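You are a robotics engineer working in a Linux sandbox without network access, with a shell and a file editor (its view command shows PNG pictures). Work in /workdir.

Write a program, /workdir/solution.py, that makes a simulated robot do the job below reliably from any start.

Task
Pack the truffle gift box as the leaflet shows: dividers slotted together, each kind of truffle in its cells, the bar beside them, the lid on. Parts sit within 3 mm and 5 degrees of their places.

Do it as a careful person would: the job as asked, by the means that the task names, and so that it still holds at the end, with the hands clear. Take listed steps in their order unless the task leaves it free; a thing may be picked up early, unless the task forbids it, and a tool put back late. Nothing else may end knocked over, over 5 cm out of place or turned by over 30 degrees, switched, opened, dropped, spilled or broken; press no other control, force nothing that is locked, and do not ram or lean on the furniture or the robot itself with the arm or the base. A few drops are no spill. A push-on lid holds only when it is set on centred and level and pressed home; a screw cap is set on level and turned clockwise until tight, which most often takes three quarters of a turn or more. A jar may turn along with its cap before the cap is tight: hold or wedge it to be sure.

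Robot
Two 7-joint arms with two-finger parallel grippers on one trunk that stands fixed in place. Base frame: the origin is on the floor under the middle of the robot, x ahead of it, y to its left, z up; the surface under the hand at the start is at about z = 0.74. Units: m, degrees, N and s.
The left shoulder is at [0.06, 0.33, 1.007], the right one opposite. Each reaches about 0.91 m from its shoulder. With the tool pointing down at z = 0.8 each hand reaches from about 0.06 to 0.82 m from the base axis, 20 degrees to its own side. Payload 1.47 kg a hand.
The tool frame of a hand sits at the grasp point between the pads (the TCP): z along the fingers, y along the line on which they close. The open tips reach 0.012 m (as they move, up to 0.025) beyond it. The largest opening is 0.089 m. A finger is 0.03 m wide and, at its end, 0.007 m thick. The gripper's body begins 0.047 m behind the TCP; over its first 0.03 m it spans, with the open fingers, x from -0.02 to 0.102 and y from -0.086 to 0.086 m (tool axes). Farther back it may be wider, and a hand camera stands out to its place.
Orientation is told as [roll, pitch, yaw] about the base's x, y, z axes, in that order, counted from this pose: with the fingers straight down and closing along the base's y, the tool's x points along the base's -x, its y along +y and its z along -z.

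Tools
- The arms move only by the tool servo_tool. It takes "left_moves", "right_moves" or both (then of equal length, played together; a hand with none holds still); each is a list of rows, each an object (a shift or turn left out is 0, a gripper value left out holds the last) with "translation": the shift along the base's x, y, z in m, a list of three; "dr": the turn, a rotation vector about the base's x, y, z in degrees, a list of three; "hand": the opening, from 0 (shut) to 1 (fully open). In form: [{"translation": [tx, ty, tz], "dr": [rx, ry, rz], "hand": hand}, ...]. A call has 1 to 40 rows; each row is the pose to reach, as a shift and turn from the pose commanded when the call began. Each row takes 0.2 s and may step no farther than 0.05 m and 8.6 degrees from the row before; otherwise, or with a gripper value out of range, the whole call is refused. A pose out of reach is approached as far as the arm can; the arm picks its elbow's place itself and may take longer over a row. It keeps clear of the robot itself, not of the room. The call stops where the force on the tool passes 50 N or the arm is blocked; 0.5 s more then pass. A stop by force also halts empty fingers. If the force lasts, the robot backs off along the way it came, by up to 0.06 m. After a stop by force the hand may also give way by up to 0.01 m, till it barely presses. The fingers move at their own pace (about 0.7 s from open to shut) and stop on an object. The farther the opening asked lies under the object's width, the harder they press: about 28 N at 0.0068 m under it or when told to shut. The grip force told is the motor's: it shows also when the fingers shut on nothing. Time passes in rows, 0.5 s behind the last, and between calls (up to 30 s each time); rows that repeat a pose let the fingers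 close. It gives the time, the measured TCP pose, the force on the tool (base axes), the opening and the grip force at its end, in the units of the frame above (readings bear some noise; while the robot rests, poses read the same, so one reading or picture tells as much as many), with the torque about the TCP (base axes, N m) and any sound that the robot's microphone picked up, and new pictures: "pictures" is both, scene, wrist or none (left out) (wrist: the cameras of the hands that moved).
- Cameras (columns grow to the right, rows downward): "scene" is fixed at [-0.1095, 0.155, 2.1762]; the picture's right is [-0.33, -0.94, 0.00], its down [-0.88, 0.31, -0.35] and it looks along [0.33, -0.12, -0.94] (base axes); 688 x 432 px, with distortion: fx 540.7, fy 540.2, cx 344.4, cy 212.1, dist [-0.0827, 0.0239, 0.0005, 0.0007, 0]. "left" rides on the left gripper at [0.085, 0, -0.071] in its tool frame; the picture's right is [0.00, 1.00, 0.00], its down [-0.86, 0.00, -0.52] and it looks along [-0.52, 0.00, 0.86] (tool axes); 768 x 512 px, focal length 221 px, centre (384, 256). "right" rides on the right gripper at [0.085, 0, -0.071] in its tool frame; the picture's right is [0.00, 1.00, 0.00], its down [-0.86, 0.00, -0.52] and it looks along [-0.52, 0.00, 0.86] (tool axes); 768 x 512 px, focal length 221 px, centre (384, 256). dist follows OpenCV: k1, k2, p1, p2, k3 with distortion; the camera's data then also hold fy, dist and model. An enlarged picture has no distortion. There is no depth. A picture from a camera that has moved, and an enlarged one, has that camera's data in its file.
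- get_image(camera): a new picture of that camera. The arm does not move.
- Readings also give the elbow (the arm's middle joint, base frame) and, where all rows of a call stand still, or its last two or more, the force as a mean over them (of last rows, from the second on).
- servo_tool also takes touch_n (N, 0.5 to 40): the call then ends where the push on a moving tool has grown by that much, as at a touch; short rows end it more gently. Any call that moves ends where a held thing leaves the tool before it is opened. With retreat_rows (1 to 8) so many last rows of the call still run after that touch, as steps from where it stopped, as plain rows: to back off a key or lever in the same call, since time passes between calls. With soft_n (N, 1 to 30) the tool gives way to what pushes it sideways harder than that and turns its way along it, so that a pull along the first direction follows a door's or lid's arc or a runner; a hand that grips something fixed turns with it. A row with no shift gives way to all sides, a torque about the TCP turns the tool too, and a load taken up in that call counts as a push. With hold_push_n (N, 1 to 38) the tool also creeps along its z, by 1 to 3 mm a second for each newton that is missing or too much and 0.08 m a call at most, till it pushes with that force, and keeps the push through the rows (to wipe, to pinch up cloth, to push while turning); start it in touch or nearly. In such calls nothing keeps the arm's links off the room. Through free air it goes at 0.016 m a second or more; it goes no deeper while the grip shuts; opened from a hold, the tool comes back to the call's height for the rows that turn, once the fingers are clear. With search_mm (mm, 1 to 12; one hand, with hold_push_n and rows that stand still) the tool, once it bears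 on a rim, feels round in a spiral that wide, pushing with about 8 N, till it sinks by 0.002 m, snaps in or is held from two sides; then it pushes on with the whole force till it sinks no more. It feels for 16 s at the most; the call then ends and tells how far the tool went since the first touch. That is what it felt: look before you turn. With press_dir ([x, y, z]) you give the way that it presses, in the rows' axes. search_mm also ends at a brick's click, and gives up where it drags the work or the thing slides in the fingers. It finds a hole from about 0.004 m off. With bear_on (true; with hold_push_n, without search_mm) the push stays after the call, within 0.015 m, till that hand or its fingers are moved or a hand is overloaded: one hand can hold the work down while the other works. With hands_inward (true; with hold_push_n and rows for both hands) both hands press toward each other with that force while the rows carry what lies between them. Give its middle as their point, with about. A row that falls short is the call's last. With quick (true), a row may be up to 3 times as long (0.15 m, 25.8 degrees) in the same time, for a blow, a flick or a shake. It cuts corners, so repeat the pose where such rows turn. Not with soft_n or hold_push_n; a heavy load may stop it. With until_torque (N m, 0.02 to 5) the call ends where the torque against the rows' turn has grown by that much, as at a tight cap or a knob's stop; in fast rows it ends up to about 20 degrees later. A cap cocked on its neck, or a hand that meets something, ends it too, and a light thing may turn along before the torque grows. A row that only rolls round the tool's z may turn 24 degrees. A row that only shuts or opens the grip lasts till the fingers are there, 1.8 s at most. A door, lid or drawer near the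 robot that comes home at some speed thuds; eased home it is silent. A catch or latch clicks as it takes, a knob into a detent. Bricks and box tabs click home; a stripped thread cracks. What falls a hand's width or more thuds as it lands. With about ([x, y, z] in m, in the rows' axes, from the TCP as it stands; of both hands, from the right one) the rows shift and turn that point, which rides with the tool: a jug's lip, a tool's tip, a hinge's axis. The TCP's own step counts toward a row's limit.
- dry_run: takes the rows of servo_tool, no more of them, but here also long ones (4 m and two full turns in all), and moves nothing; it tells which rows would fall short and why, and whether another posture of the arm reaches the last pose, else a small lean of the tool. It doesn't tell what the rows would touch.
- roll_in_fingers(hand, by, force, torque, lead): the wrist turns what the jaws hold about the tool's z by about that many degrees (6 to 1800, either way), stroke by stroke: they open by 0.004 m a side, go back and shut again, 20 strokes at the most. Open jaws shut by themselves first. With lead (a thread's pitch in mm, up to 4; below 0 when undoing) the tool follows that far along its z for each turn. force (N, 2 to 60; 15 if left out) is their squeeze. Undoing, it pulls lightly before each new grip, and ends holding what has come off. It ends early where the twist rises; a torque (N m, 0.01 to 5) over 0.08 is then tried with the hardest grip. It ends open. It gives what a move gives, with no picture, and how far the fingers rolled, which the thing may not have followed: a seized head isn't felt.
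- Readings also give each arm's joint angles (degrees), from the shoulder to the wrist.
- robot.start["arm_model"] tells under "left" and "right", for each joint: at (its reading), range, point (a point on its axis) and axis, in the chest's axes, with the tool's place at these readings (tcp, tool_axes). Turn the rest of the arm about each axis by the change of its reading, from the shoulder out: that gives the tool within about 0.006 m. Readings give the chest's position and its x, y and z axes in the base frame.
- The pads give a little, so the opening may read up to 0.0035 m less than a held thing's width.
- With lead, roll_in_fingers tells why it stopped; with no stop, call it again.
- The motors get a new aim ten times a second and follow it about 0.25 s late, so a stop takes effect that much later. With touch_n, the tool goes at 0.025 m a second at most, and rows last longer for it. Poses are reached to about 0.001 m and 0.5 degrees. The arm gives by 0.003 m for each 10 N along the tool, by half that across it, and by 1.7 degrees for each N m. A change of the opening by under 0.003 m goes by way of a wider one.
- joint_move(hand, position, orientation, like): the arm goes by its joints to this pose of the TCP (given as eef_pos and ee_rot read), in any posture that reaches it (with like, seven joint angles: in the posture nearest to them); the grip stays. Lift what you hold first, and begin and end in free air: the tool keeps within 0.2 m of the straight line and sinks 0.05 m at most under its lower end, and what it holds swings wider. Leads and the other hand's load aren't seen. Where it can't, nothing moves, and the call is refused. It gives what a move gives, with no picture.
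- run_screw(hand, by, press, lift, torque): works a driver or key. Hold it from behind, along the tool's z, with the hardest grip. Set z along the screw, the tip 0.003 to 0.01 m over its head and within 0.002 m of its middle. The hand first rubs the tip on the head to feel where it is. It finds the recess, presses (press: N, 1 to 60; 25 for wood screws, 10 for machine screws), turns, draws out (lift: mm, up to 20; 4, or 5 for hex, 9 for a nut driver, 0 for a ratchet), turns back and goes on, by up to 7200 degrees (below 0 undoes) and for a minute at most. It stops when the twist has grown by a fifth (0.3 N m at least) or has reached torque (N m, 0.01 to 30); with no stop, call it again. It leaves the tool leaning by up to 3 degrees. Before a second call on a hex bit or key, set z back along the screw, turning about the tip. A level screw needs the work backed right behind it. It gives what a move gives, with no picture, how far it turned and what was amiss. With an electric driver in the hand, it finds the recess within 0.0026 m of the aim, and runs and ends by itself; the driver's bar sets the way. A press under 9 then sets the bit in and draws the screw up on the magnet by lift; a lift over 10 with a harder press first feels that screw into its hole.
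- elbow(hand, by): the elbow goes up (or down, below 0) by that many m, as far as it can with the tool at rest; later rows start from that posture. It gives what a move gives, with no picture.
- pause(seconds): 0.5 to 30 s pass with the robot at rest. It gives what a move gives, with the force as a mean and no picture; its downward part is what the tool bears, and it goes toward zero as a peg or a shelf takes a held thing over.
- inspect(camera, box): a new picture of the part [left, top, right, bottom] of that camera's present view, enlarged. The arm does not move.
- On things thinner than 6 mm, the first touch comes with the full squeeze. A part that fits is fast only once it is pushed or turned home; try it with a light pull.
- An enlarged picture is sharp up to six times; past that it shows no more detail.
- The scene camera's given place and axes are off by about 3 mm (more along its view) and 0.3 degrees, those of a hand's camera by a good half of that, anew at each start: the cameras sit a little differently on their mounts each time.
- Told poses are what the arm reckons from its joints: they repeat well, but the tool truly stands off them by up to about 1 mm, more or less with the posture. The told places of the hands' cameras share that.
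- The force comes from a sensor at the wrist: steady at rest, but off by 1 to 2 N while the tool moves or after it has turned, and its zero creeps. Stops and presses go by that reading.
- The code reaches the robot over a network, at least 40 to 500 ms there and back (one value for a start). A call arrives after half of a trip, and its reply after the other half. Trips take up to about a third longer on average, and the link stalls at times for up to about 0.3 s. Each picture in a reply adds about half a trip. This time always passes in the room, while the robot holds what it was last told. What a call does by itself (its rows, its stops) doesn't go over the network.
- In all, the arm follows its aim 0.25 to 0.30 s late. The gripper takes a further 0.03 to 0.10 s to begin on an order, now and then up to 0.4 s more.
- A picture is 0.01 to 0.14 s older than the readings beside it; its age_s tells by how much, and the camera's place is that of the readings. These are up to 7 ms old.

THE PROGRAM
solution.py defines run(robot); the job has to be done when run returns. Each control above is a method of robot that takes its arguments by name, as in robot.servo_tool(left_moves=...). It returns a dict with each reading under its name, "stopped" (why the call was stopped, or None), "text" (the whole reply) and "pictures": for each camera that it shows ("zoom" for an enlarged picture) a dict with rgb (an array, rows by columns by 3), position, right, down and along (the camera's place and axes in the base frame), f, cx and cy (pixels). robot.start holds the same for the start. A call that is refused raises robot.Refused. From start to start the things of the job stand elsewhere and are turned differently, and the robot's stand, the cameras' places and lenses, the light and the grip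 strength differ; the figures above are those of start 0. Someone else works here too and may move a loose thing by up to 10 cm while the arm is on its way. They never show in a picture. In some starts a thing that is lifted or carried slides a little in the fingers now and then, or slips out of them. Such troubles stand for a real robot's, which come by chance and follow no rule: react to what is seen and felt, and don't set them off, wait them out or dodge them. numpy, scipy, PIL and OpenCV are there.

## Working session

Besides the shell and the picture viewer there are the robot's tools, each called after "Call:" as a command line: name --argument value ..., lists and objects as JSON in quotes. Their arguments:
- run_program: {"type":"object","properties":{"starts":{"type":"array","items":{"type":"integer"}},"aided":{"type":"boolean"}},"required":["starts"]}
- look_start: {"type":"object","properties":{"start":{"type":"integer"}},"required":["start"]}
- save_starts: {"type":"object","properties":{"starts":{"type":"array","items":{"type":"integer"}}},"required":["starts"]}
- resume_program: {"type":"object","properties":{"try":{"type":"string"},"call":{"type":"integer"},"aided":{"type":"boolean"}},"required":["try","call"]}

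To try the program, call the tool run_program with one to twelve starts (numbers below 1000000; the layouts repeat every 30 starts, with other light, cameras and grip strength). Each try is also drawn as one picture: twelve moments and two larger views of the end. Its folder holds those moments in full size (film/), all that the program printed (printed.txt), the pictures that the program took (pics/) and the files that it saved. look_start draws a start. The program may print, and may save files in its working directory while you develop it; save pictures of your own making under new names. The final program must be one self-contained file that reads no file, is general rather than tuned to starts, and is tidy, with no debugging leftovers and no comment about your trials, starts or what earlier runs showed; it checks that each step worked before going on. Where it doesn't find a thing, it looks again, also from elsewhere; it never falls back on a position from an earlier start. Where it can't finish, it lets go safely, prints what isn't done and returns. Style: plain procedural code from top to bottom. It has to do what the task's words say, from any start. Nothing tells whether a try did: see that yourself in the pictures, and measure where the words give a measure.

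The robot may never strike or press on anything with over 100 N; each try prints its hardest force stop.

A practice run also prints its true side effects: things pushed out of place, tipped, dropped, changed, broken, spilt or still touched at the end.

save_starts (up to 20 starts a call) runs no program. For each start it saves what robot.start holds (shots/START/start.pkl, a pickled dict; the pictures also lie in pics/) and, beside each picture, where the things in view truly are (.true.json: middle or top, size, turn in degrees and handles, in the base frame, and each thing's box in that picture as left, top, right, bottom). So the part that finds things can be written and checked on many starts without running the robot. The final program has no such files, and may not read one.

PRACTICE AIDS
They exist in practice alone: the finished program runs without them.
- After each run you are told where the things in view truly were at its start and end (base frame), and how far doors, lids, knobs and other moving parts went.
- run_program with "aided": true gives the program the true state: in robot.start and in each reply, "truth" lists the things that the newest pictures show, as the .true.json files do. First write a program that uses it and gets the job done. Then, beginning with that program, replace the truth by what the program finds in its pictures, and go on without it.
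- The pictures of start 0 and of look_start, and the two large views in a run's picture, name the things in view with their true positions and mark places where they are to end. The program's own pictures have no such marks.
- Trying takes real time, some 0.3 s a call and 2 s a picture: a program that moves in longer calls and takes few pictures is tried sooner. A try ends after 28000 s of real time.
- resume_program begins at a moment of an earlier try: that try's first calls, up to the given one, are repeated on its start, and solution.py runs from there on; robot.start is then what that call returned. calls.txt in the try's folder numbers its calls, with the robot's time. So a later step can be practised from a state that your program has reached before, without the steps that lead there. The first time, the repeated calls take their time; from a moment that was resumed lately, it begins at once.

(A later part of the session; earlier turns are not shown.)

```bash
cd /workdir; cat parts/40_looking.py parts/45_handling.py parts/47_mending.py
```

```text
# ---------------------------------------------------------------- looking

CUBE = corners_of([block(1000, 1000, 1000, HIDDEN)])
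WIDE_SIDES = ([-0.08, 0.08, 0.33], [-0.08, -0.08, 0.33])
NEAR_SIDES = ([-0.07, -0.05, 0.24], [-0.03, 0.06, 0.22])
PARKING = {'left': tool_at((0.38, 0.47, 1.12), 270), 'right': tool_at((0.38, -0.42, 1.12), 270)}
SURVEY = {'left': [tool_at((0.55, 0.45, 1.15), 270), tool_at((0.52, 0.22, 1.15), 270)],
          'right': [tool_at((0.46, -0.22, 1.15), 340), tool_at((0.62, -0.22, 1.15), 340),
                    tool_at((0.52, 0.02, 1.15), 0)]}


def take_view(hand, window):
    picture = state.robot.inspect(camera=hand, box=[int(edge) for edge in window])['pictures']['zoom']
    return make_view(hand, picture, [gripper(h) for h in HANDS])


def snap(hand, points):
    """A picture enlarged to these points."""
    lens = state.lens[hand]
    size = np.array(lens.rgb.shape[1::-1])
    pixels = np.clip(project(lens, apply(inv(tool(hand)), points)), 0, size)
    low, high = pixels.min(0) - 6, pixels.max(0) + 6
    half = np.array([3, 2]) * int(np.clip(((high - low) / [6, 4]).max() + 1, 22, size[0] // 6))
    middle = np.clip((low + high) // 2, half, size - half)
    return take_view(hand, [*(middle - half), *(middle + half)])


def extent_of(item, margin=0.0):
    corners = corners_of(item.blocks)
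    return apply(item.frame, np.where(CUBE < 0, corners.min(0) - margin, corners.max(0) + margin))


def share_in_sight(hand, frame, points, things):
    """The share of the points that this hand's camera would see, clear of its fingers, from a tool pose."""
    eye = (frame @ state.lens[hand].camera)[:3, 3]
    x, y, z = ((points - eye) @ frame[:3, :3]).T
    depth, _ = cast(things, eye, points - eye)
    return np.mean((x < 0.28 * z) & (x > -0.68 * z) & (abs(y) < 1.1 * z) & (depth > 0.9))


def look_from(hand, points, offset, opening=None, avoid=(), yaws=None):
    """Brings the camera to about this offset from the points, and takes a picture of them."""
    middle, things, outline = points.mean(0), obstacles(hand), laden_outline(hand, opening)
    tall = [item for item in things if item.name in ('leaflet', 'hand')]
    mount = state.lens[hand].camera[:3, 3]
    homeward = unit((SHOULDER[hand] + [0.25, 0, 0] - middle) * [1, 1, 0]) + 0.5 * UP
    options = []
    if yaws is None:
        yaws = yaw_and_lean(state.aim[hand])[0] + np.arange(0, 360, 15)
    for back, pitch, yaw in itertools.product((0, 0.04, 0.08, 0.14, 0.2), (0, 15, 30, -15), yaws):
        frame = tool_at(middle + offset + back * homeward, yaw, -pitch) @ shift(*-mount)
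        if within_reach(hand, frame):
            cost = effort(hand, state.aim[hand], frame) + 2 * abs(pitch) + 1500 * back
            options.append((cost + 2500 * (1 - share_in_sight(hand, frame, points, tall)), frame))
    tried = 0
    for _, frame in sorted(options, key=lambda option: option[0]):
        if tried < 6 and clearance(frame, outline, things + list(avoid), TABLE + 0.045) > 0.02:
            tried += 1
            if travel(hand, frame, opening):
                return snap(hand, points)
    raise Stuck(f'the {hand} hand finds no place to look from')


def park(hand):
    if difference(state.aim[hand], PARKING[hand])[0] > 0.01 and not travel(hand, PARKING[hand]):
        raise Stuck(f'the {hand} hand finds no way back')


def call_hand(place, preferred):
    """The preferred hand if it reaches this place pointing down, else the nearer one; the other is parked."""
    distances = {hand: norm((place - SHOULDER[hand])[:2]) for hand in HANDS}
    hand = preferred if distances[preferred] < 0.7 else min(distances, key=distances.get)
    park(OTHER[hand])
    return hand


def survey(aside=0.0):
    """Pictures of the whole table from both hands."""
    views = []
    for hand in HANDS:
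        park(OTHER[hand])
        for frame in SURVEY[hand]:
            if travel(hand, shift(aside, aside) @ frame):
                views.append(take_view(hand, [192, 20, 576, 276]))
    return views


def look_again(item, hand):
    """Seeks a thing that is not where it was: first near there, then on the whole table."""
    around = item.frame[:3, 3] + CUBE * [0.15, 0.15, 0]
    covers = named('leaflet') + [held for held in state.held.values() if held]
    for aside in (None, 0, -0.06):
        views = [look_from(hand, around, side) for side in WIDE_SIDES] if aside is None else survey(aside)
        score, frame = search(views, item.marks, range(0, 360, 4), covers)
        if score > 0.6:
            item.frame = frame
            if fit(views, item) > 0.4:
                park(OTHER[hand])
                return
    raise Stuck(f'the {item.name} is nowhere to be seen')


def locate(item, hand):
    """Measures a thing on the table from two sides."""
    for _ in range(3):
        before = item.frame
        views = [look_from(hand, extent_of(item, 0.01), side) for side in NEAR_SIDES]
        if fit(views, item) > 0.6:
            return
        item.frame = before
        look_again(item, hand)
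    raise Stuck(f'the {item.name} cannot be measured')


# ---------------------------------------------------------------- picking and placing

def backed(frame, distance):
    return frame @ shift(z=-distance)


def raised(frame, height):
    return shift(z=height) @ frame


def lower(hand, goal, force, beyond=0.0):
    """Goes to the goal, or a little beyond, unless it touches first; returns how far it stayed short."""
    way = unit(goal[:3, 3] - state.aim[hand][:3, 3])
    move(hand, shift(*beyond * way) @ goal, step=0.004, touch_n=force)
    return float((goal[:3, 3] - tool(hand)[:3, 3]) @ way)


def take_hold(hand, item):
    item.grip, item.taken_at = inv(tool(hand)) @ item.frame, item.frame[:3, 3].copy()
    state.held[hand] = item


def let_go(hand, opening):
    state.held[hand] = None
    set_fingers(hand, opening)


def approach(hand, base, grips, opening, height=0.035, floor=TABLE):
    """Brings the hand over the best of these (cost, tool pose on a thing) that is free; returns it, or None."""
    outline, things, options = outline_of(hand, opening), obstacles(hand, but=[base]), []
    ranked = [(cost + effort(hand, state.aim[hand], base.frame @ grip), grip) for cost, grip in grips
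              if all(within_reach(hand, backed(base.frame @ grip, back)) for back in (0, height))]
    for cost, grip in sorted(ranked, key=lambda option: option[0]):
        if sum(total < cost for total, _ in options) >= 12:
            break
        gaps = (clearance(backed(base.frame @ grip, back), outline, things, floor) for back in (0, 0.012, height))
        gaps = list(itertools.takewhile(lambda gap: gap > 0.0005, gaps))
        if len(gaps) == 3:
            options.append((cost + 40000 * max(0, 0.005 - min(gaps)), grip))
    for _, grip in sorted(options, key=lambda option: option[0])[:12]:
        if travel(hand, backed(base.frame @ grip, height), opening, then=[base.frame @ grip]):
            return grip
    return None


def grasp(hand, goal, thickness, beyond=0.0):
    """Goes in to a grip and shuts the fingers; True if they hold something about this thick, else it backs off."""
    opening = width(hand)
    move(hand, backed(goal, 0.02))
    if lower(hand, goal, 5, beyond) < 0.002 and 0.5 * thickness < set_fingers(hand, 0) < thickness + 0.003:
        return True
    set_fingers(hand, opening)
    move(hand, backed(goal, 0.035))
    return False


def still_there(hand, item):
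    """A last look from over the grip; True if the thing has hardly moved."""
    before = item.frame
    if fit([snap(hand, extent_of(item, 0.01))], item, reach=0.004) < 0.55:
        item.frame = before
        locate(item, hand)
        return False
    distance, angle = difference(before, item.frame)
    return distance < 0.005 and angle < 3


def pick(hand, base, grips, thickness):
    """Shuts the fingers by one of these (cost, grip) on a thing that stands on the table; True if they hold."""
    for _ in range(4):
        grip = approach(hand, base, grips, thickness + FINGER_ROOM)
        if grip is None:
            return False
        if still_there(hand, base):
            return grasp(hand, base.frame @ grip, thickness)
    return False


def seat_for(hand, seats, grip):
    """Of these seats in the box, the lowest that this grip can serve, with the least turning; or None."""
    outline, things, usable = outline_of(hand, 0.03), named('leaflet') + named('wall'), []
    for seat in seats:
        goal = state.box.frame @ seat @ grip
        if all(within_reach(hand, raised(goal, z)) for z in (0, 0.05)) and clearance(goal, outline, things, 0) > 0.005:
            usable.append((effort(hand, state.aim[hand], goal) + 200000 * seat[2, 3], seat))
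    return min(usable, key=lambda option: option[0])[1] if usable else None


def clear_of_box(hand, seat, grip, opening):
    """The seat, raised until the fingers have room to open there."""
    outline = outline_of(hand, opening)
    return next(raised(seat, z) for z in np.arange(0, 0.2, 0.0005)
                if clearance(state.box.frame @ raised(seat, z) @ grip, outline, [state.box]) > 0.0013)


def watch_box(hand, farther=0):
    """Sets the idle hand's camera where it sees the box from the side, out of the working hand's way."""
    if state.watching != hand or farther:
        offset = np.array([-0.16, (0.25 + farther) * np.sign(SHOULDER[hand][1]), 0.19])
        points = apply(state.box.frame, corners_of([block(123, 81, (0, 60), HIDDEN)]))
        room = thing('room', shift(*state.box.frame[:3, 3]), [block(185, 185 + 1000 * farther, (0, 400), HIDDEN)])
        look_from(hand, points, offset, 0.004, [room])
        state.watching = hand


def box_views(hand, points):
    """Pictures from the working and the watching hand, with the box measured in them; None if it has moved."""
    hands = [hand] + [state.watching] * (state.watching == OTHER[hand])
    views, before = [snap(h, points) for h in hands], state.box.frame
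    if fit(views, state.box) > 0.5:
        return views
    state.box.frame = before
    look_again(state.box, hand)
    return None


def view_from_above(hand, points, height):
    """A picture from straight above these points of the box, with the box measured in it."""
    for _ in range(3):
        before = state.box.frame
        view = look_from(hand, apply(before, points), height * UP)
        if fit([view], state.box, reach=0.004) > 0.45:
            return view
        state.box.frame = before
        locate(state.box, hand)
    raise Stuck('the box cannot be measured')


def line_up(hand, item, hover, spread):
    """Carries the held thing to just over a seat in the box and measures both there; returns the seat."""
    for _ in range(6):
        for farther in (0, 0.06, 0.14):
            watch_box(OTHER[hand], farther)
            seat, grip = seat_for(hand, item.seats, inv(item.grip)), inv(item.grip)
            if seat is not None and travel(hand, state.box.frame @ seat @ hover @ grip,
                                           then=[raised(state.box.frame @ seat @ grip, z) for z in (0.03, 0)]):
                break
        else:
            raise Stuck(f'there is no way to the box with the {item.name}')
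        views = box_views(hand, np.vstack([extent_of(state.box), extent_of(item, 0.01)]))
        if views and fit(views, item, spread) > 0.5:
            fit(views[:1], item, spread * [1, 1, 0, 0, 0, 1], reach=0.004)
            take_hold(hand, item)
            distance, angle = difference(item.frame, state.box.frame @ seat @ hover)
            if distance < 0.005 and angle < 2:
                return seat
    raise Stuck(f'the {item.name} cannot be lined up with the box')


def is_home(views, item, seat, spread):
    """Whether these pictures show the thing on its seat."""
    item.frame = state.box.frame @ seat
    if not views or fit_lit(views, item, spread) < 0.4:
        return False
    distance, angle = difference(item.frame, state.box.frame @ seat)
    return distance < 0.0025 and angle < 4


def joins_box(views, item, seat, spread):
    """Whether a thing that was let go in the box is home; if so, it counts as a part of the box from now on."""
    if not is_home(views, item, seat, spread):
        return False
    forget(item)
    state.box.blocks += moved_blocks(seat, item.blocks)
    return True


# ---------------------------------------------------------------- cuboids: dividers and bar

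def thickness_of(item, side=0):
    """What lies between the fingers when they come from above (side 0) or from one of the other long sides."""
    return item.blocks[0][5] if side % 2 else 2 * item.blocks[0][3]


def is_flat(item, side):
    return thickness_of(item, side + 1) < item.depth


def feel_of(item, side):
    """How far the fingers go on past a grip on a flat side, unless they touch what the thing lies on."""
    return 0.005 if is_flat(item, side) else 0


def side_grip(item, side, along, yaw, roll=0, pitch=0):
    """A grip on a long side, with the hand rolled about the thing's length and pitched along it."""
    depth = 0.0008 if is_flat(item, side) else item.depth
    lower_edge = thickness_of(item, side) / 2 * np.sin(np.radians(abs(roll))) * (thickness_of(item, side) > 0.01)
    face = shift(z=item.blocks[0][5] / 2) @ turn('x', 90 * side) @ shift(along, 0, thickness_of(item, side + 1) / 2)
    leaning = shift(z=-depth / 2) @ turn('x', roll) @ turn('y', pitch)
    return face @ leaning @ tool_at((0, 0, tip_depth(0.01) - depth / 2 - lower_edge), yaw)


def top_grips(hand, item, rolls=range(-36, 37, 2), pitches=(0,)):
    """The grips, with their costs, by which this hand can set the thing into the box."""
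    return [(60 * abs(roll) + 150 * abs(pitch) + 15000 * abs(along), side_grip(item, 0, along, yaw, roll, pitch))
            for (along, yaw), pitch in itertools.product(item.holds, pitches)
            if seat_for(hand, item.seats, side_grip(item, 0, along, yaw, 0, pitch)) is not None for roll in rolls]


def passing_grips(hand, item, side, rolls=(0,)):
    """Any grips on this side; cheaper where they leave the other hand room for a grip on the top."""
    wanted = np.array([grip[0, 3] for _, grip in top_grips(OTHER[hand], item, [0])])
    end = item.blocks[0][1]
    return [(1500 + 60 * abs(roll) + 3000 * abs(along) + 1500 * (abs(wanted - along) < 0.048).all()
             + 1500 * (abs(along) > end - 0.005), side_grip(item, side, along, yaw, roll))
            for along, yaw, roll in itertools.product(np.linspace(-end - 0.002, end + 0.002, 17), (0, 180), rolls)]


def hold_square(hand, item):
    """Takes hold of a cuboid, which the pads have centred and turned square, unless it is a card caught askew."""
    grip = inv(tool(hand)) @ item.frame
    normal = max((sign * grip[:3, k] for k in (1, 2) for sign in (-1, 1)), key=lambda axis: axis[1])
    askew = np.arccos(min(1, normal[1]))
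    caught = is_flat(item, 1) and width(hand) > 0.01 and askew > np.radians(10)
    squaring = Rotation.from_rotvec(unit(np.cross(normal, [0, 1, 0])) * askew * (not caught)).as_matrix()
    grip = shift(z=0.02) @ pose(squaring) @ shift(z=-0.02) @ grip
    item.frame = tool(hand) @ shift(y=-apply(grip, corners_of(item.blocks))[:, 1].mean()) @ grip
    take_hold(hand, item)


def meetings(giver, item, grips, opening):
    """Poses in the air where the other hand can take the held thing by one of these grips, best first."""
    taker, held, options = OTHER[giver], inv(item.grip), []
    outlines = {giver: outline_of(giver), taker: outline_of(taker, opening)}
    fingers = [thing('fingers', held, gripper_blocks(width(giver) + FINGER_ROOM))]
    things = [other for other in state.things if other is not item]
    for cost, grip in grips:
        if abs(held[:3, 2] @ grip[:3, 2]) > 0.5 or clearance(grip, outlines[taker], fingers, -1) < 0.008:
            continue
        holds = {giver: held, taker: grip}
        leftward, up = unit(holds['right'][:3, 2] - holds['left'][:3, 2]), -unit(held[:3, 2] + grip[:3, 2])
        for back, yaw in itertools.product((0.03, 0.09), range(-45, 46, 15)):
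            place = shift(state.box.frame[0, 3] - back, np.clip(state.box.frame[1, 3], -0.1, 0.1), TABLE + 0.12)
            frame = place @ turn('z', yaw) @ pose([np.cross(leftward, up), leftward, up])
            tools = {hand: frame @ holds[hand] for hand in HANDS}
            if all(within_reach(h, tools[h]) and clearance(tools[h], outlines[h], things) > 0.02 for h in HANDS):
                twisted = sum(max(0, abs(wrist_angle(hand, tools[hand]) - 180) - 120) for hand in HANDS)
                options.append((cost + 4 * abs(yaw) + 10 * twisted + 500 * back, frame, grip))
    return sorted(options, key=lambda option: option[0])


def hand_over(giver, item, side, grips):
    """Passes the held thing to the other hand, by one of these grips on this side; True if that hand has it."""
    taker, thickness = OTHER[giver], thickness_of(item, side)
    for _, frame, grip in meetings(giver, item, grips, thickness + FINGER_ROOM)[:6]:
        park(taker)
        if not (travel(giver, frame @ inv(item.grip))
                and travel(taker, backed(frame @ grip, 0.05), thickness + FINGER_ROOM, then=[frame @ grip])):
            continue
        views = [snap(hand, extent_of(item, 0.01)) for hand in (taker, giver)]
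        if fit(views, item, SPREAD * [3, 2, 2, 10, 2, 2], reach=0.006) > 0.4:
            take_hold(giver, item)
        state.held[giver] = None
        if grasp(taker, tool(giver) @ item.grip @ grip, thickness, feel_of(item, side)):
            hold_square(taker, item)
            set_fingers(giver, width(giver) + FINGER_ROOM)
            move(giver, backed(state.aim[giver], 0.07))
            return True
        state.held[giver] = item
    return False


# ---------------------------------------------------------------- picking up what has fallen

def find_fallen(hand, item):
    """Seeks a thing round where it was lost, then on the whole table, and measures it; returns the hand for it."""
    forget(item)
    around = np.append(item.frame[:2, 3], TABLE) + CUBE * [0.17, 0.17, 0]
    for aside, enough in ((None, 0.5), (0, 0.4), (-0.06, 0.3)):
        park(OTHER[hand])
        views = [look_from(hand, around, side) for side in WIDE_SIDES] if aside is None else survey(aside)
        if fit_colour(views, item) > 0.25:
            hand = call_hand(item.frame[:3, 3], hand)
            across = unit(np.cross(UP, item.frame[:3, 0]))
            views = [look_from(hand, extent_of(item, 0.015), 0.19 * UP + step * across) for step in (0, -0.11, 0.11)]
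            if (fit_colour(views, item) > 0.6 and fit_lit(views, item, SPREAD * [3, 3, 3, 8, 4, 4], 0.006) > enough
                    and extent_of(item)[:, 2].min() > TABLE - 0.006):
                state.things.append(item)
                if item.name != 'lid':
                    turn_right_way(views, item)
                return hand
    raise Stuck(f'a fallen {item.name} is nowhere to be seen')


def pick_cuboid(hand, item):
    """Picks up a cuboid however it lies, and passes it on till it is held by its top; returns that hand, or None."""
    upper = sorted(range(4), key=lambda side: (item.frame @ side_grip(item, side, 0, 0))[2, 2])[:2]
    for room, side in itertools.product((FINGER_ROOM, 0.005), upper):
        final = top_grips(hand, item) if side == 0 else []
        grips = final + passing_grips(hand, item, side, range(-42, 43, 6))
        grip = approach(hand, item, grips, thickness_of(item, side) + room)
        if grip is not None:
            break
    if grip is None or not grasp(hand, item.frame @ grip, thickness_of(item, side), feel_of(item, side)):
        return None
    hold_square(hand, item)
    move(hand, raised(state.aim[hand], 0.035), step=0.008)
    if any(grip is other for _, other in final):
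        return hand
    for _ in range(4):
        if hand_over(hand, item, 0, top_grips(OTHER[hand], item, [0])):
            return OTHER[hand]
        if not any(hand_over(hand, item, side, passing_grips(OTHER[hand], item, side)) for side in range(4)):
            break
        hand = OTHER[hand]
    raise Stuck(f'a fallen {item.name} cannot be turned upright')


def put_in(hand, item, pick_up, pick_again, insert):
    """Picks a part up and sets it in, anew from wherever it falls or sits wrong; True if it went in at once."""
    for attempt in range(8):
        try:
            if attempt:
                hand = find_fallen(hand, item)
            holder = pick_again(hand, item) if attempt else pick_up(hand, item)
            if holder and insert(holder, item):
                return attempt == 0
        except Dropped:
            print(f'The {item.name} slipped out of the fingers.')
    raise Stuck(f'the {item.name} cannot be brought to its place')
```

```bash
cd /workdir; cat parts/50_job.py parts/52_dividers.py parts/54_truffles.py
```

```text
# ---------------------------------------------------------------- getting ready

# The wrist's angle, and the camera's place from the box.
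CALIBRATION_VIEWS = ((300, [-0.03, -0.05, 0.27]), (210, [-0.02, 0.05, 0.3]), (120, [-0.06, -0.03, 0.24]),
                     (45, [0.02, 0.0, 0.3]), (90, [-0.06, 0.06, 0.21]))


def begin(robot):
    state.robot, state.reply, state.things = robot, robot.start, []
    state.aim = {hand: tool(hand) for hand in HANDS}
    state.held, state.watching = dict.fromkeys(HANDS), None
    state.packed, state.flat_spots, state.false_spots = [], [], []
    state.mount = {hand: np.eye(4) for hand in HANDS}
    state.lens = {hand: make_view(hand, robot.start['pictures'][hand], []) for hand in HANDS}
    for hand in HANDS:
        state.lens[hand].camera = inv(tool(hand)) @ state.lens[hand].camera


def find_things(views):
    """Makes a model of the table from these pictures; True if every large thing shows well in them."""
    state.white = {hand: white_of([view for view in views if view.hand == hand]) for hand in HANDS}
    worst, foot = search(views, LEAFLET_MARKS, [0])
    things = [thing('leaflet', foot @ turn('y', LEAFLET_LEAN), LEAFLET),
              thing('wall', foot @ shift(WALL_BEHIND_LEAFLET - 0.01), WALL)]
    for name, blocks, pattern in (('box', BOX, BOX_MARKS), ('rack', RACK + racked(range(6)), rack_marks(range(6))),
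                                  ('lid', LID, LID_MARKS), ('bar', BAR, BAR_MARKS)):
        score, frame = search(views, pattern, range(0, 360, 4), things)
        things.append(thing(name, frame, blocks, marks=pattern))
        setattr(state, name, things[-1])
        worst = min(worst, score)
    state.things = things if worst > 0.35 else []
    return worst > 0.35


def calibrate(hand):
    """Finds how the camera sits on this hand, from pictures of the box with the hand turned all ways."""
    park(OTHER[hand])
    for _ in range(3):
        before, views = state.box.frame, []
        for wrist, offset in CALIBRATION_VIEWS:
            yaws = bearing(hand, before[:3, 3]) + wrist + np.array([-20, 0, 20])
            views.append(look_from(hand, extent_of(state.box, 0.01), offset, yaws=yaws))
        if fit(views, state.box, mount_spread=ROUGH_MOUNT) > 0.7:
            return
        state.box.frame, state.mount[hand] = before, np.eye(4)
        look_again(state.box, hand)
    raise Stuck(f'the {hand} camera cannot be calibrated on the box')


def measure_wall(hand):
    """Finds the dark line where the table meets the wall, to the left of the leaflet."""
    wall = named('wall')[0]
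    grid = 0.001 * np.moveaxis(np.mgrid[-10:45, 230:470:4, 0:1], 0, -1)[:, :, 0]
    view = look_from(hand, apply(wall.frame, grid[::18, ::59].reshape(-1, 3)), [-0.13, 0, 0.27])
    brightness = tints(sample(view.rgb, project(view, apply(wall.frame, grid))))[..., 2]
    profile = np.percentile(brightness - brightness[-1], 75, axis=1)
    if profile.min() < -0.1:
        wall.frame = wall.frame @ shift(grid[profile.argmin(), 0, 0])


def get_ready():
    for hand in HANDS:
        move(hand, shift(z=1.15 - state.aim[hand][2, 3]) @ state.aim[hand], step=0.04, opening=0.01)
    for hand in HANDS:
        take_posture(hand, PARKING[hand])
    for aside in (0, 0.06, -0.06):
        views = survey(aside)
        if find_things(views):
            break
    else:
        raise Stuck('the parts are not all to be seen')
    seek_truffles(views)
    calibrate('right')
    calibrate('left')
    measure_wall('left')


# ---------------------------------------------------------------- dividers

NUDGES = ((0, 0), (0, 0), (0.0008, 0), (-0.0008, 0), (0, 0.0012), (0, -0.0012), (0.0016, 0), (-0.0016, 0))


def make_divider(index):
    """A short divider fits either way round; a long one is held between two crossings, with its near end in view."""
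    if index < 4:
        blocks, holds = SHORT, [(0, 0), (0, 180)]
        seats = [shift(SHORT_PLACES[index], 0, FLOOR) @ turn('z', yaw) for yaw in (90, -90)]
        notches = [(x, 0, DIVIDER_HEIGHT - z) for x in LONG_PLACES for z in (0.001, 0.003, 0.005)]
    else:
        blocks, holds = LONG, [(-0.0265, 0), (0.0195, 180)]
        seats = [shift(LONG_MIDDLE, LONG_PLACES[index - 4], FLOOR)]
        notches = [(x - LONG_MIDDLE, 0, z) for x in SHORT_PLACES for z in (0.002, 0.004, 0.006)]
    return thing('divider', state.rack.frame @ rack_slot(index), blocks,
                 index=index, colour=GOLD, depth=0.01, holds=holds, seats=seats, signs=np.array(notches))


def pick_divider(hand, divider):
    rack, slot, rest = state.rack, rack_slot(divider.index), range(divider.index + 1, 6)
    outline = outline_of(hand, thickness_of(divider) + FINGER_ROOM)
    beside = [thing('rack', inv(slot), RACK + racked(rest))]
    grips = [(cost, slot @ grip) for cost, grip in top_grips(hand, divider) if clearance(grip, outline, beside, -1) > 0]
    rack.blocks, rack.marks = RACK + racked([divider.index, *rest]), rack_marks([divider.index, *rest])
    held = pick(hand, rack, grips, thickness_of(divider))
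    rack.blocks, rack.marks, divider.frame = RACK + racked(rest), rack_marks(rest), rack.frame @ slot
    if not held:
        return None
    state.things.append(divider)
    hold_square(hand, divider)
    move(hand, backed(state.aim[hand], 0.03), step=0.006)
    return hand


def insert_divider(hand, divider):
    """Feels the divider into its guides and presses it down; True if it is seen to be home."""
    for tries, nudge in enumerate(NUDGES):
        for height in (0.06, 0.036) if tries else (0.036,):
            hover = shift(-0.016 * np.sign(divider.grip[0, 0]), 0.014, height)
            seat = line_up(hand, divider, hover, SPREAD * [3, 0.4, 2, 0.7, 3, 0.4])
        goal = state.box.frame @ seat @ shift(*nudge) @ inv(divider.grip)
        play(hand, path(hand, state.aim[hand], raised(goal, 0.03), 0.006) + [raised(goal, 0.026)] * 2)
        if lower(hand, goal, 3) < 0.0203 and lower(hand, raised(goal, -0.004), 8) < 0.006:
            let_go(hand, thickness_of(divider) + FINGER_ROOM)
            move(hand, raised(goal, 0.04))
            return joins_box(box_views(hand, extent_of(state.box)), divider, seat, SPREAD * [0.3, 1, 2, 2, 3, 1])
        move(hand, raised(goal, 0.036), step=0.006)
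    raise Stuck('a divider does not go in')


def fit_dividers(indices):
    for index in indices:
        if state.watching != 'right':
            park('right')
            locate(state.rack, 'left')
            watch_box('right')
        put_in('left', make_divider(index), pick_divider, pick_cuboid, insert_divider)


# ---------------------------------------------------------------- picking truffles

TRUFFLE_OPENING, CELL_OPENING = 0.040, 0.0355
TRUFFLE_SIDES = ([-0.08, -0.04, 0.15], [0.01, 0.08, 0.15])
ANY_TILT, UPRIGHT = 3.0, 0.01
TIPPING, LYING = 50, 75
ON_TABLE_OR_TRAY = TABLE + np.array([0.0163, 0.0224])
CELLS = [(row, PATTERN[row].index(kind)) for kind in KINDS for row in range(3)]


def cell_frame(row, column):
    return shift(COLUMNS[column], ROWS[row], FLOOR - CUP_FOOT[1])


def cell_place(cell):
    return (state.box.frame @ cell_frame(*cell))[:3, 3]


def over_box(place):
    return (abs(apply(inv(state.box.frame), place)[:2]) < [0.123, 0.081]).all()


def make_truffle(place, kind=None, confirmed=True):
    return thing('truffle', shift(*place), TRUFFLE, kind=kind, confirmed=confirmed, doubted=False)


def stands(truffle):
    return tilt_of(truffle.frame[:3, 2]) < TIPPING


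def seek_truffles(views):
    """Adds the likeliest spots in these views until twelve truffles are accounted for."""
    known = [item.frame[:3, 3] for item in named('truffle')] + [cell_place(cell) for cell in state.packed]
    spots = truffle_spots(views, named('leaflet') + named('lid') + named('rack') + named('bar'))
    if spots:
        heap = np.median(known or [place for _, place, _ in spots[:8]], 0)
        spots = [spot for spot in spots if all(norm((spot[1] - place)[:2]) > 0.024 for place in known + state.false_spots)]
        spots.sort(key=lambda spot: -spot[0] * np.exp(-(norm(spot[1] - heap) / 0.45) ** 2))
        state.things += [make_truffle(place, kind, confirmed=False) for _, place, kind in spots[:12 - len(known)]]


def seek_missing(truffle):
    """Forgets a truffle that is not where it was thought to be, and looks round that place."""
    forget(truffle)
    hand = call_hand(truffle.frame[:3, 3], 'right')
    around = np.append(truffle.frame[:2, 3], TABLE) + CUBE * [0.13, 0.13, 0]
    seek_truffles([look_from(hand, around, side) for side in WIDE_SIDES])


def update_truffle(truffle, views, spread):
    """Fits the truffle to the views; True if there is one."""
    score, frame, kind = fit_truffle(views, truffle.frame[:3, 3], spread)
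    if score < 0.1 or not 0.011 < frame[2, 3] - TABLE < 0.075:
        return False
    truffle.frame = frame if tilt_of(frame[:3, 2]) > TIPPING else shift(*frame[:3, 3])
    truffle.kind, truffle.confirmed = kind, True
    return True


def truffle_grips(truffle):
    """Grips on the ball: by the finger tips along its axis, or else such that it can be stood up.

    The corners of the pads, pointing down, reach into a cell along its diagonal.
    """
    tip, to_truffle, grips = tip_depth(0.031), pose(truffle.frame[:3, :3].T), []
    for yaw in heading(state.box.frame[:3, 0]) + np.arange(0, 360, 15):
        if stands(truffle):
            grips.append((0, tool_at((0, 0, tip + 0.0015), yaw)))
        for pitch, high in itertools.product(range(-45, 46, 15), (-0.002, 0.0015)):
            asides = [0.008 * np.sin(np.radians(pitch))] + [0.0125 * np.sign(pitch)] * (abs(pitch) >= 30)
            for aside in asides:
                grip = to_truffle @ tool_at((0, 0, 0), yaw, pitch) @ shift(aside, 0, -tip - high)
                cost = 800 + 8 * tilt_of(-grip[:3, 2]) + 600 * grip[2, 1] ** 2 + 30000 * high + 300 * (abs(aside) > 0.01)
                grips.append((cost, grip))
    return grips


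def close_on_truffle(hand, truffle, goal):
    """Goes down to the goal and holds the truffle lightly; True if it is held."""
    opening = width(hand)
    move(hand, backed(goal, 0.018))
    if lower(hand, goal, 4) < 0.003:
        set_fingers(hand, 0.028)
        if reading(hand, 'grip_force') < 8:
            set_fingers(hand, 0.024)
        if width(hand) > 0.025 and reading(hand, 'grip_force') > 5:
            take_hold(hand, truffle)
            move(hand, raised(state.aim[hand], 0.025), step=0.008)
            return True
    set_fingers(hand, opening)
    move(hand, backed(goal, 0.04))
    return False


def pick_truffle(hand, truffle, views):
    """Takes a truffle that was measured in these views; False if it has moved or is not held."""
    place = truffle.frame[:3, 3]
    cell = min(CELLS, key=lambda cell: norm(cell_place(cell) - place))
    in_cell = norm(cell_place(cell) - place) < 0.012
    grip = approach(hand, truffle, truffle_grips(truffle), CELL_OPENING if in_cell else TRUFFLE_OPENING, 0.04)
    if grip is None and in_cell:
        centre_in_cell(hand, truffle, cell)
        return False
    if grip is None:
        raise Stuck(f'a {KINDS[truffle.kind]} truffle cannot be got at')
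    last = snap(hand, extent_of(truffle, 0.012))
    score, frame, _ = fit_truffle([last], place, [0.003, 0.0002, ANY_TILT])
    aside = norm(np.cross(frame[:3, 3] - place, unit(place - last.camera[:3, 3])))
    truffle.doubted = (score < 0.05 or aside > (0.009 if in_cell else 0.004)) and not truffle.doubted
    if truffle.doubted:
        return False
    _, frame, _ = fit_truffle([last] + views, place, [0.002, 0.002, ANY_TILT])
    truffle.frame = pose(truffle.frame[:3, :3], place if in_cell else frame[:3, 3])
    if stands(truffle) and min(abs(frame[2, 3] - ON_TABLE_OR_TRAY)) < 0.0014 and not over_box(place):
        state.flat_spots.append(frame[:3, 3])
    return close_on_truffle(hand, truffle, truffle.frame @ grip)


def stand_up(hand, truffle):
    """Puts the held truffle down as upright as the hand can lean, where another has stood."""
    grip, options = inv(truffle.grip), []
    spots = [(0, spot) for spot in state.flat_spots] + [(600, truffle.taken_at)] * (not over_box(truffle.taken_at))
    for (cost, spot), yaw, lean in itertools.product(spots, range(0, 360, 30), range(0, 51, 10)):
        plain = tool_at((0, 0, 0), yaw)[:3, :3] @ truffle.grip[:3, :3]
        tilt = lean_to(plain[:, 2])
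        if lean < tilt_of(plain[:, 2]) + 10:
            axes = Rotation.from_rotvec(-unit(tilt) * min(norm(tilt), np.radians(lean))).as_matrix() @ plain
            frame = pose(axes, spot + UP * (CUP_FOOT[1] - (SKIN @ axes[2]).min()))
            if all(norm((item.frame[:3, 3] - spot)[:2]) > 0.045 for item in named('truffle') if item is not truffle):
                left = tilt_of(axes[:, 2])
                askew = 20 * left if left < 35 else 1000 + 6 * max(0, left - LYING) + 4 * lean
                options.append((cost + askew + 1500 * norm(spot[:2] - [0.48, -0.25]), frame @ grip))
    goal = approach(hand, thing('spot', np.eye(4), []), options, TRUFFLE_OPENING, 0.03, TABLE + 0.005)
    if goal is None:
        raise Stuck('there is no room to stand a truffle up')
    move(hand, raised(goal, 0.01), step=0.006)
    lower(hand, goal, 2.5, beyond=0.003)
    let_go(hand, TRUFFLE_OPENING)
    move(hand, backed(state.aim[hand], 0.04), step=0.008)
    truffle.frame = shift(*truffle.frame[:3, 3])


def next_truffle(kind):
    """The loose truffle to deal with: one astray in the box, the most upright of this kind, or a doubtful one."""
    loose = ([item for item in named('truffle') if over_box(item.frame[:3, 3])]
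             or [item for item in named('truffle') if item.kind == kind]
             or [item for item in named('truffle') if not item.confirmed])
    return min(loose, key=lambda item: tilt_of(item.frame[:3, 2])) if loose else None


def fetch_truffle(kind):
    """Picks up a truffle of this kind, upright in the fingers; returns the hand that holds it."""
    for _ in range(20):
        truffle = next_truffle(kind)
        if truffle is None:
            state.things = [item for item in state.things if item.name != 'truffle']
            seek_truffles(survey())
            continue
        hand = call_hand(truffle.frame[:3, 3], 'right')
        views = [look_from(hand, extent_of(truffle, 0.014), side, TRUFFLE_OPENING) for side in TRUFFLE_SIDES]
        if not update_truffle(truffle, views, [0.005, 0.004, ANY_TILT]):
            state.false_spots += [truffle.frame[:3, 3]] * (not truffle.confirmed)
            seek_missing(truffle)
            continue
        wanted = truffle.kind == kind and (state.flat_spots or truffle is next_truffle(kind))
        if (wanted or over_box(truffle.frame[:3, 3])) and pick_truffle(hand, truffle, views):
            if wanted and tilt_of(-truffle.grip[:3, 2]) < 7:
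                return hand
            stand_up(hand, truffle)
    raise Stuck(f'no {KINDS[kind]} truffle can be picked up')


# ---------------------------------------------------------------- filling the cells

def hover_at_cell(hand, seats, grip, opening):
    """Goes over the first of these sets of seats that the hand reaches, and measures the box; returns the goal."""
    for _ in range(4):
        cleared = ([clear_of_box(hand, seat, grip, CELL_OPENING) for seat in choice] for choice in seats)
        seat = next((seat for seat in (seat_for(hand, choice, grip) for choice in cleared) if seat is not None), None)
        if seat is None or not travel(hand, raised(state.box.frame @ seat @ grip, 0.038), opening,
                                      then=[state.box.frame @ seat @ grip]):
            raise Stuck('there is no way to a cell')
        before = state.box.frame
        if box_views(hand, extent_of(state.box)) and difference(before, state.box.frame)[0] < 0.005:
            return state.box.frame @ seat @ grip
    raise Stuck('the box cannot be measured')


def set_in_cell(hand, cell):
    """Lowers the held truffle as far as the fingers can open there and lets it go; for a far cell the hand leans."""
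    grip, foot = inv(state.held[hand].grip), shift(z=CUP_FOOT[1])
    outward = turn('z', bearing(hand, cell_place(cell)) - heading(state.box.frame[:3, 0]))
    seats = [[raised(cell_frame(*cell), 0.0005) @ foot @ outward @ turn('y', -lean) @ inv(outward) @ inv(foot)
              @ turn('z', yaw - yaw_and_lean(grip)[0]) for yaw in range(0, 360, 90)] for lean in range(0, 25, 4)]
    goal = hover_at_cell(hand, seats, grip, None)
    move(hand, raised(goal, 0.026))
    lower(hand, goal, 4)
    let_go(hand, CELL_OPENING)
    move(hand, raised(goal, 0.03))


def centre_in_cell(hand, truffle, cell):
    """Shuts the fingers lightly over the middle of the cell, along it and across, which slides the truffle there."""
    offset = apply(inv(state.box.frame @ cell_frame(*cell)), truffle.frame[:3, 3])
    truffle.frame = pose(truffle.frame[:3, :3], cell_place(cell))
    for yaw, off in zip((90, 0), abs(offset)):
        if off > 0.0008:
            opening = min(0.045, CELL_OPENING + 2 * off)
            seats = [[cell_frame(*cell) @ turn('z', yaw + askew + flip) for flip in (0, 180)]
                     for askew in (0, 15, -15, 30, -30)]
            goal = hover_at_cell(hand, seats, tool_at((0, 0, tip_depth(CELL_OPENING)), 0), opening)
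            move(hand, raised(goal, 0.018))
            if lower(hand, goal, 3) < 0.002:
                set_fingers(hand, set_fingers(hand, 0.026) + 0.0035)
            move(hand, raised(goal, 0.03))


def look_into(hand, cell):
    """Looks into a cell from above; returns the truffle in it, or None."""
    view = view_from_above(hand, apply(cell_frame(*cell), CUBE * [0.055, 0.055, 0.017]), 0.14)
    middle = cell_place(cell)
    due = [item for item in named('truffle') if norm((item.frame[:3, 3] - middle)[:2]) < 0.024]
    found = make_truffle(middle)
    if not update_truffle(found, [view], [0.004, 0.0003, ANY_TILT]) or norm(found.frame[:3, 3] - middle) > 0.024:
        for item in due:
            seek_missing(item)
        return None
    for item in due:
        forget(item)
    state.things.append(found)
    if stands(found):
        update_truffle(found, [view], [0.002, 0.0003, UPRIGHT])
    return found


def fill_cell(cell):
    """Sees to it that the right truffle stands in the middle of this cell; True if it did so already."""
    kind, limit = PATTERN[cell[0]][cell[1]], 0.0015
    blocks = moved_blocks(cell_frame(*cell), [block(13, 13, (-17, 14), HIDDEN)])
    if cell in state.packed:
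        state.packed.remove(cell)
        state.box.blocks.remove(blocks[0])
        state.things.append(make_truffle(cell_place(cell), kind))
        limit = 0.002
    for attempt in range(10):
        hand = call_hand(cell_place(cell), 'right')
        truffle = look_into(hand, cell)
        offset = norm((truffle.frame[:3, 3] - cell_place(cell))[:2]) if truffle else np.inf
        if offset > 0.01 or truffle.kind != kind or not stands(truffle):
            try:
                set_in_cell(fetch_truffle(kind), cell)
            except Dropped as dropped:
                seek_missing(dropped.args[0])
        elif offset > limit:
            centre_in_cell(hand, truffle, cell)
            limit = min(0.0023, limit + 0.0002)
        else:
            forget(truffle)
            state.box.blocks += blocks
            state.packed.append(cell)
            return attempt == 0
    raise Stuck(f'a cell cannot be filled with its {KINDS[kind]} truffle')


def pack_truffles():
    """Fills the cells kind by kind, and goes over them until all are found right."""
    for _ in range(4):
        if all([fill_cell(cell) for cell in CELLS]):
            return
    raise Stuck('the truffles do not stay in their cells')
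```

```bash
cd /workdir; cat parts/56_bar_lid.py parts/60_run.py; cat build.sh; cat drv/dev.py; cat drv/e9.py drv/e11.py drv/drop.py
```

```text
# ---------------------------------------------------------------- the bar

def pick_bar(hand, bar):
    park(OTHER[hand])
    locate(bar, hand)
    if not pick(hand, bar, top_grips(hand, bar, range(-28, 29, 4), (0, -8, 8)), thickness_of(bar)):
        return None
    hold_square(hand, bar)
    move(hand, backed(state.aim[hand], 0.03), step=0.008)
    return hand


def insert_bar(hand, bar):
    """Stands the bar on the orange strip; True if it is seen to be there with its letters up."""
    for nudge in (-0.0004, -0.002, 0.001):
        seat = line_up(hand, bar, shift(z=0.042), SPREAD * [2, 0.4, 2, 2, 3, 0.5])
        goal = state.box.frame @ shift(nudge) @ clear_of_box(hand, seat, inv(bar.grip), 0.026) @ inv(bar.grip)
        move(hand, raised(goal, 0.03))
        if lower(hand, goal, 5) < 0.008:
            break
        move(hand, raised(goal, 0.04), step=0.006)
    else:
        raise Stuck('the bar does not go in')
    let_go(hand, 0.026)
    move(hand, raised(goal, 0.04))
    views = [view_from_above(hand, apply(seat @ shift(y=side), CUBE * [0.085, 0.085, 0.027]), 0.22)
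             for side in (-0.025, 0.025)]
    turn_right_way(views, bar)
    return tilt_of(bar.frame[:3, 2]) < 90 and joins_box(views, bar, seat, SPREAD * [3, 3, 0, 0, 0, 3])


def pack_bar():
    bar = state.bar
    bar.colour, bar.depth = ORANGE, 0.007
    bar.holds = list(itertools.product((0, 0.015, -0.015, 0.03, -0.03, 0.042, -0.042), (0, 180)))
    bar.seats = [shift(BAR_PLACE, 0, FLOOR) @ turn('z', yaw) for yaw in (90, -90)]
    bar.signs = np.array([(x, y, 0.027) for x in np.arange(-0.04, 0.04, 0.001) for y in (-0.002, 0.002)])
    if not put_in('right', bar, pick_bar, pick_cuboid, insert_bar):
        pack_truffles()


# ---------------------------------------------------------------- the lid

BOW_WIDTH = 0.036


def bow_grips(hand, lid):
    grips = [tool_at((0, 0, 0.0415 + tip_depth(0.03)), yaw) for yaw in range(0, 360, 90)]
    return [(0, grip) for grip in grips if seat_for(hand, lid.seats, grip) is not None]


def seat_under(lid):
    """The seat over which the lid sits squarely on the box, or None."""
    for seat in lid.seats:
        distance, angle = difference(lid.frame, state.box.frame @ seat)
        if distance < 0.008 and angle < 2:
            return seat
    return None


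def pick_lid(hand, lid):
    park(OTHER[hand])
    locate(lid, hand)
    if not pick(hand, lid, bow_grips(hand, lid), BOW_WIDTH):
        return None
    lid.first_place = lid.frame
    take_hold(hand, lid)
    move(hand, raised(state.aim[hand], 0.04), step=0.008)
    return hand


def pick_fallen_lid(hand, lid):
    """Takes the lid however it lies; one that fell askew on the box is laid aside until the truffles are checked."""
    grip = approach(hand, lid, bow_grips(hand, lid), BOW_WIDTH + FINGER_ROOM)
    if (grip is None or fit([snap(hand, extent_of(lid, 0.01))], lid, SPREAD * 2, reach=0.006) < 0.45
            or not grasp(hand, lid.frame @ grip, BOW_WIDTH)):
        return None
    take_hold(hand, lid)
    if seat_under(lid) is not None:
        return hand
    on_box = clearance(lid.frame, surface_points(lid.blocks), [state.box], 0) < 0.003
    move(hand, raised(state.aim[hand], 0.045), step=0.008)
    aside = lid.first_place @ inv(lid.grip)
    if not (on_box and travel(hand, raised(aside, 0.02), then=[aside])):
        return hand
    lower(hand, aside, 4, beyond=0.004)
    let_go(hand, BOW_WIDTH + FINGER_ROOM)
    move(hand, raised(aside, 0.05))
    pack_truffles()
    return pick_lid('left', lid)


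def lower_lid(hand, lid):
    """Brings the held lid level over the box and down on it; returns its seat."""
    for _ in range(4):
        seat = line_up(hand, lid, shift(z=0.04), SPREAD * [2, 2, 2, 3, 3, 3])
        goal = state.box.frame @ seat @ inv(lid.grip)
        move(hand, raised(goal, 0.034))
        if lower(hand, goal, 6) < 0.003:
            return seat
        move(hand, raised(goal, 0.04), step=0.006)
    raise Stuck('the lid does not go on')


def set_lid_on(hand, lid):
    """Sets the lid on and presses it home; True if it is seen to be there."""
    seat = lower_lid(hand, lid) if seat_under(lid) is None else seat_under(lid)
    lower(hand, raised(state.aim[hand], -0.012), 15)
    let_go(hand, BOW_WIDTH + FINGER_ROOM)
    move(hand, raised(state.aim[hand], 0.055))
    return is_home([snap(h, extent_of(lid, 0.01)) for h in (hand, OTHER[hand])], lid, seat, SPREAD * 2)


def close_lid():
    lid = state.lid
    lid.colour, lid.first_place = PURPLE, lid.frame
    lid.seats = [shift(z=FLOOR) @ turn('z', yaw) for yaw in (0, 180)]
    put_in('left', lid, pick_lid, pick_fallen_lid, set_lid_on)


# ---------------------------------------------------------------- the job

def withdraw(hand):
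    """Sets down what the hand still holds, and takes the hand out of the way."""
    try:
        if state.held[hand]:
            lower(hand, shift(z=TABLE - state.aim[hand][2, 3]) @ state.aim[hand], 3)
            let_go(hand, width(hand) + FINGER_ROOM)
            move(hand, backed(state.aim[hand], 0.04))
        travel(hand, PARKING[hand])
    except Dropped:
        withdraw(hand)


def run(robot):
    begin(robot)
    steps = [('finding the parts', get_ready, ()),
             ('the short dividers', fit_dividers, [range(4)]),
             ('the long dividers', fit_dividers, [range(4, 6)]),
             ('the truffles', pack_truffles, ()),
             ('the bar', pack_bar, ()),
             ('the lid', close_lid, ())]
    for number, (_, step, arguments) in enumerate(steps):
        try:
            step(*arguments)
        except (Stuck, robot.Refused) as trouble:
            print(f'Stopped: {trouble}. Not done:', ', '.join(name for name, _, _ in steps[number:]))
            break
    else:
        print('The box is packed and closed.')
    for hand in HANDS:
        withdraw(hand)
#!/bin/bash
# usage: build.sh [driver ...]
cd /workdir; cat parts/*.py > solution.py
for d in "$@"; do cat drv/$d.py >> solution.py; done
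python3 -m py_compile solution.py && wc -l solution.py


from copy import deepcopy
import pickle, time, traceback, sys
np.set_printoptions(suppress=True, linewidth=160, precision=4)
LOG = []
NOTES = open('notes.txt', 'w', buffering=1)
def note(*a):
    print('%4d %6.1f' % (state.robot.n, state.reply['time']), *a, file=NOTES)
def alarm(*a):
    note('!!', *a)
def mm(f):
    return 'None' if f is None else '(%.1f %.1f %.1f | %.1f %.1f %.1f)' % (*(f[:3, 3] * 1000), *Rotation.from_matrix(f[:3, :3]).as_rotvec(degrees=True))
def plain(ns): return {k: deepcopy(v) for k, v in vars(ns).items() if k not in ('marks', 'shares', 'rgb', 'hands')}
_take_view = take_view
def take_view(hand, window):
    v = _take_view(hand, window)
    v.index = len(LOG)
    LOG.append(dict(view=plain(v), rgb=cv2.imencode('.jpg', v.rgb.astype(np.uint8), [1, 95])[1], hands=[plain(h) for h in v.hands], things=[plain(t) for t in state.things], white=deepcopy(getattr(state, 'white', None)), time=state.reply['time'], call=state.robot.n, truth=state.robot.last.get('truth')))
    return v
_fit = fit
def fit(views, item, *a, **k):
    f0 = item.frame
    q = _fit(views, item, *a, **k)
    note('  fit', item.name, [v.index for v in views], '%.2f' % q, mm(inv(f0) @ item.frame))
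    for v in views:
        LOG[v.index].setdefault('fits', []).append((plain(item), v.camera.copy(), [plain(t) for t in state.things if t is not item]))
    return q
_search = search
def search(views, *a, **k):
    q, f = _search(views, *a, **k)
    note('  search', [v.index for v in views], '%.2f' % q, mm(f))
    return q, f
_fit_truffle = fit_truffle
def fit_truffle(views, guess, *a, **k):
    q, f, kind = _fit_truffle(views, guess, *a, **k)
    note('  truffle', [v.index for v in views], KINDS[kind], '%.2f' % q, np.round(f[:3, 3] * 1000, 1), np.round((f[:3, 3] - guess) * 1000, 1), 'tilt %.0f' % tilt_of(f[:3, 2]))
    for v in views: LOG[v.index].setdefault('truffles', []).append(f)
    return q, f, kind
_servo = servo
def servo(hand, poses, *a, **k):
    ok = _servo(hand, poses, *a, **k)
    if not ok and not state.reply['stopped']: alarm('  SHORT', hand, mm(inv(poses[-1]) @ tool(hand)), [l for l in state.reply['text'].split(chr(10)) if not l.startswith(('left_', 'right_', 'time', 'chest'))][:2])
    return ok
class Counter:
    def __init__(self, robot, n=0): self.__dict__.update(r=robot, n=n, last={})
    def __getattr__(self, name):
        a = getattr(self.r, name)
        if not callable(a) or name == 'Refused': return a
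        def call(*x, **k):
            self.n += 1; out = a(*x, **k); self.last = out
            if name == 'dry_run' and 'every row is in reach' not in out['text']: note('  dry:', out['text'][:170])
            if name == 'servo_tool' and out['stopped']:
                (note if 'as was asked' in out['stopped'] else alarm)('  STOP', out['stopped'][:60])
            if name == 'servo_tool':
                for key in out:
                    if 'sound' in key and out[key]: note('  sound', out[key])
            return out
        return call
def describe(x):
    if isinstance(x, np.ndarray) and x.shape == (4, 4): return mm(x)
    if isinstance(x, SimpleNamespace): return getattr(x, 'name', 'view')
    if isinstance(x, tuple): return '(' + ','.join(describe(y) for y in x) + ')'
    if isinstance(x, float): return '%.4f' % x
    return str(x)[:20] if not isinstance(x, list) else '[%d]' % len(x)
def traced(name, save=False, loud=False):
    if name not in globals(): return
    inner = globals()[name]
    def outer(*a, **k):
        (alarm if loud else note)('>', name, *[describe(x) for x in a], *(['j', np.round(reading(a[0], 'joint angles')).astype(int).tolist()] if save and a and a[0] in HANDS else []))
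        if save: save_state()
        return inner(*a, **k)
    globals()[name] = outer
def resulted(name):
    if name not in globals(): return
    inner = globals()[name]
    def outer(*a, **k):
        out = inner(*a, **k)
        note('   ', name, '->', describe(out), *(['F', reading(a[0], 'wrist_force'), 'w', width(a[0]), reading(a[0], 'grip_force')] if name in ('lower', 'set_fingers') else [np.round(reading(a[0], 'joint angles'))] if name == 'take_posture' else []))
        return out
    globals()[name] = outer
def save_state():
    keep = {k: v for k, v in vars(state).items() if k not in ('robot', 'lens', 'reply')}
    keep['lens'] = {h: SimpleNamespace(**{**vars(v), 'rgb': np.zeros((512, 768, 0))}) for h, v in state.lens.items()}
    keep['reply'] = {k: v for k, v in state.reply.items() if k != 'pictures'}
    pickle.dump(keep, open('state_%d.pkl' % state.robot.n, 'wb'))
def resume(robot, run, call):
    import glob
    vars(state).update(pickle.load(open(glob.glob(f'/workdir/runs/{run}*/state_{call}.pkl')[0], 'rb')))
    state.robot = Counter(robot, call)
for _n in ('put_in', 'fill_cell', 'pack_bar', 'close_lid', 'calibrate', 'withdraw', 'pack_truffles', 'fit_dividers'): traced(_n, save=True)
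for _n in ('stand_up', 'seek_missing', 'look_again', 'find_fallen', 'hand_over'): traced(_n, loud=True, save=_n == 'find_fallen')
for _n in ('locate', 'set_in_cell', 'insert_divider', 'survey', 'centre_in_cell', 'pick_cuboid', 'measure_wall'): traced(_n)
for _n in ('take_posture', 'lower', 'set_fingers', 'is_home', 'approach', 'grasp', 'hand_over', 'find_things'): resulted(_n)
_look_into = look_into
def look_into(hand, cell):
    t = _look_into(hand, cell)
    note('    look_into', hand, cell, *([KINDS[t.kind], np.round(1000 * apply(inv(state.box.frame @ cell_frame(*cell)), t.frame[:3, 3]), 1), 'tilt %.0f' % tilt_of(t.frame[:3, 2])] if t else [None]))
    return t
_fit_colour = fit_colour
def fit_colour(views, item):
    q = _fit_colour(views, item)
    note('  colour', item.name, [v.index for v in views], '%.2f' % q, mm(item.frame))
    for v in views: LOG[v.index].setdefault('fits', []).append((plain(item), v.camera.copy(), [plain(t) for t in state.things if t is not item]))
    return q
_turn_right_way = turn_right_way
def turn_right_way(views, item):
    note('  right way', _turn_right_way(views, item), mm(item.frame))
    c = apply(item.frame, corners_of(item.blocks)).mean(0)
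    ts = [t for t in state.robot.last.get('truth') or [] if item.name in t['name']]
    if ts:
        t = min(ts, key=lambda t: norm(t['centre'] - c))
        note('    true', np.round(1000 * (c - t['centre']), 1), 'yaw', t['yaw'], 'tilt', t.get('tilt'), '| mine yaw %.0f tilt %.0f' % (heading(item.frame[:3, 0]), tilt_of(item.frame[:3, 2])))
_init = Dropped.__init__
def _dropped(self, item): alarm('DROPPED', item.name, mm(item.frame)); _init(self, item)
Dropped.__init__ = _dropped
Dropped.__str__ = lambda self: 'dropped'
def guarded(job):
    try:
        job()
    except Exception:
        traceback.print_exc(file=NOTES); print(traceback.format_exc()[-120:])
    finally:
        pickle.dump(LOG, open('log.pkl', 'wb'))
_run = run
def run(robot):
    guarded(lambda: _run(Counter(robot)))
def job(robot):
    resume(robot, '023_start26', 65)
    DROPS.extend([(0.5, 0, 0, 0)])
    put_in('left', make_divider(0), pick_divider, pick_cuboid, insert_divider)
def run(robot): guarded(lambda: job(robot))
def job(robot):
    begin(Counter(robot))
    get_ready()
    chance = np.random.default_rng(int(1e4 * robot.start['left_eef_pos'][0]))
    def draw(): return (chance.choice([chance.uniform(0, 1), chance.uniform(0.7, 1), 1]), *chance.uniform(-0.012, 0.012, 2), chance.uniform(-8, 8))
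    fit_dividers(range(6))
    DROPS[:] = [draw(), draw()]
    pack_bar()
    DROPS[:] = [draw(), draw()]
    close_lid()
    print('all in')
def run(robot): guarded(lambda: job(robot))


DROPS, TOPPLE = [], 12
def dropping(inner, hover):
    def outer(hand, item):
        if DROPS and DROPS[0] is None: DROPS.pop(0)
        elif DROPS:
            part, dx, dy, yaw = DROPS.pop(0)
            watch_box(OTHER[hand])
            seat = seat_for(hand, item.seats, inv(item.grip))
            goal = state.box.frame @ seat @ shift(z=hover) @ inv(item.grip)
            way = path(hand, state.aim[hand], goal, 0.005)
            at = shift(dx, dy, 0) @ way[int(part * (len(way) - 1))] @ turn('z', yaw)
            while clearance(at, laden_outline(hand, 0.04), obstacles(hand)) < 0.008: at = raised(at, 0.005)
            travel(hand, at)
            frame = item.frame.copy()
            if item.name == 'divider' and TOPPLE: move(hand, state.aim[hand] @ turn('x', TOPPLE))
            let_go(hand, width(hand) + 0.02)
            item.frame[:3, 3] = (frame[:3, 3] + item.taken_at) / 2
            note('LET FALL at', mm(frame))
            raise Dropped(item)
        return inner(hand, item)
    return outer
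insert_divider = dropping(insert_divider, 0.04)
insert_bar = dropping(insert_bar, 0.042)
set_lid_on = dropping(set_lid_on, 0.04)
```

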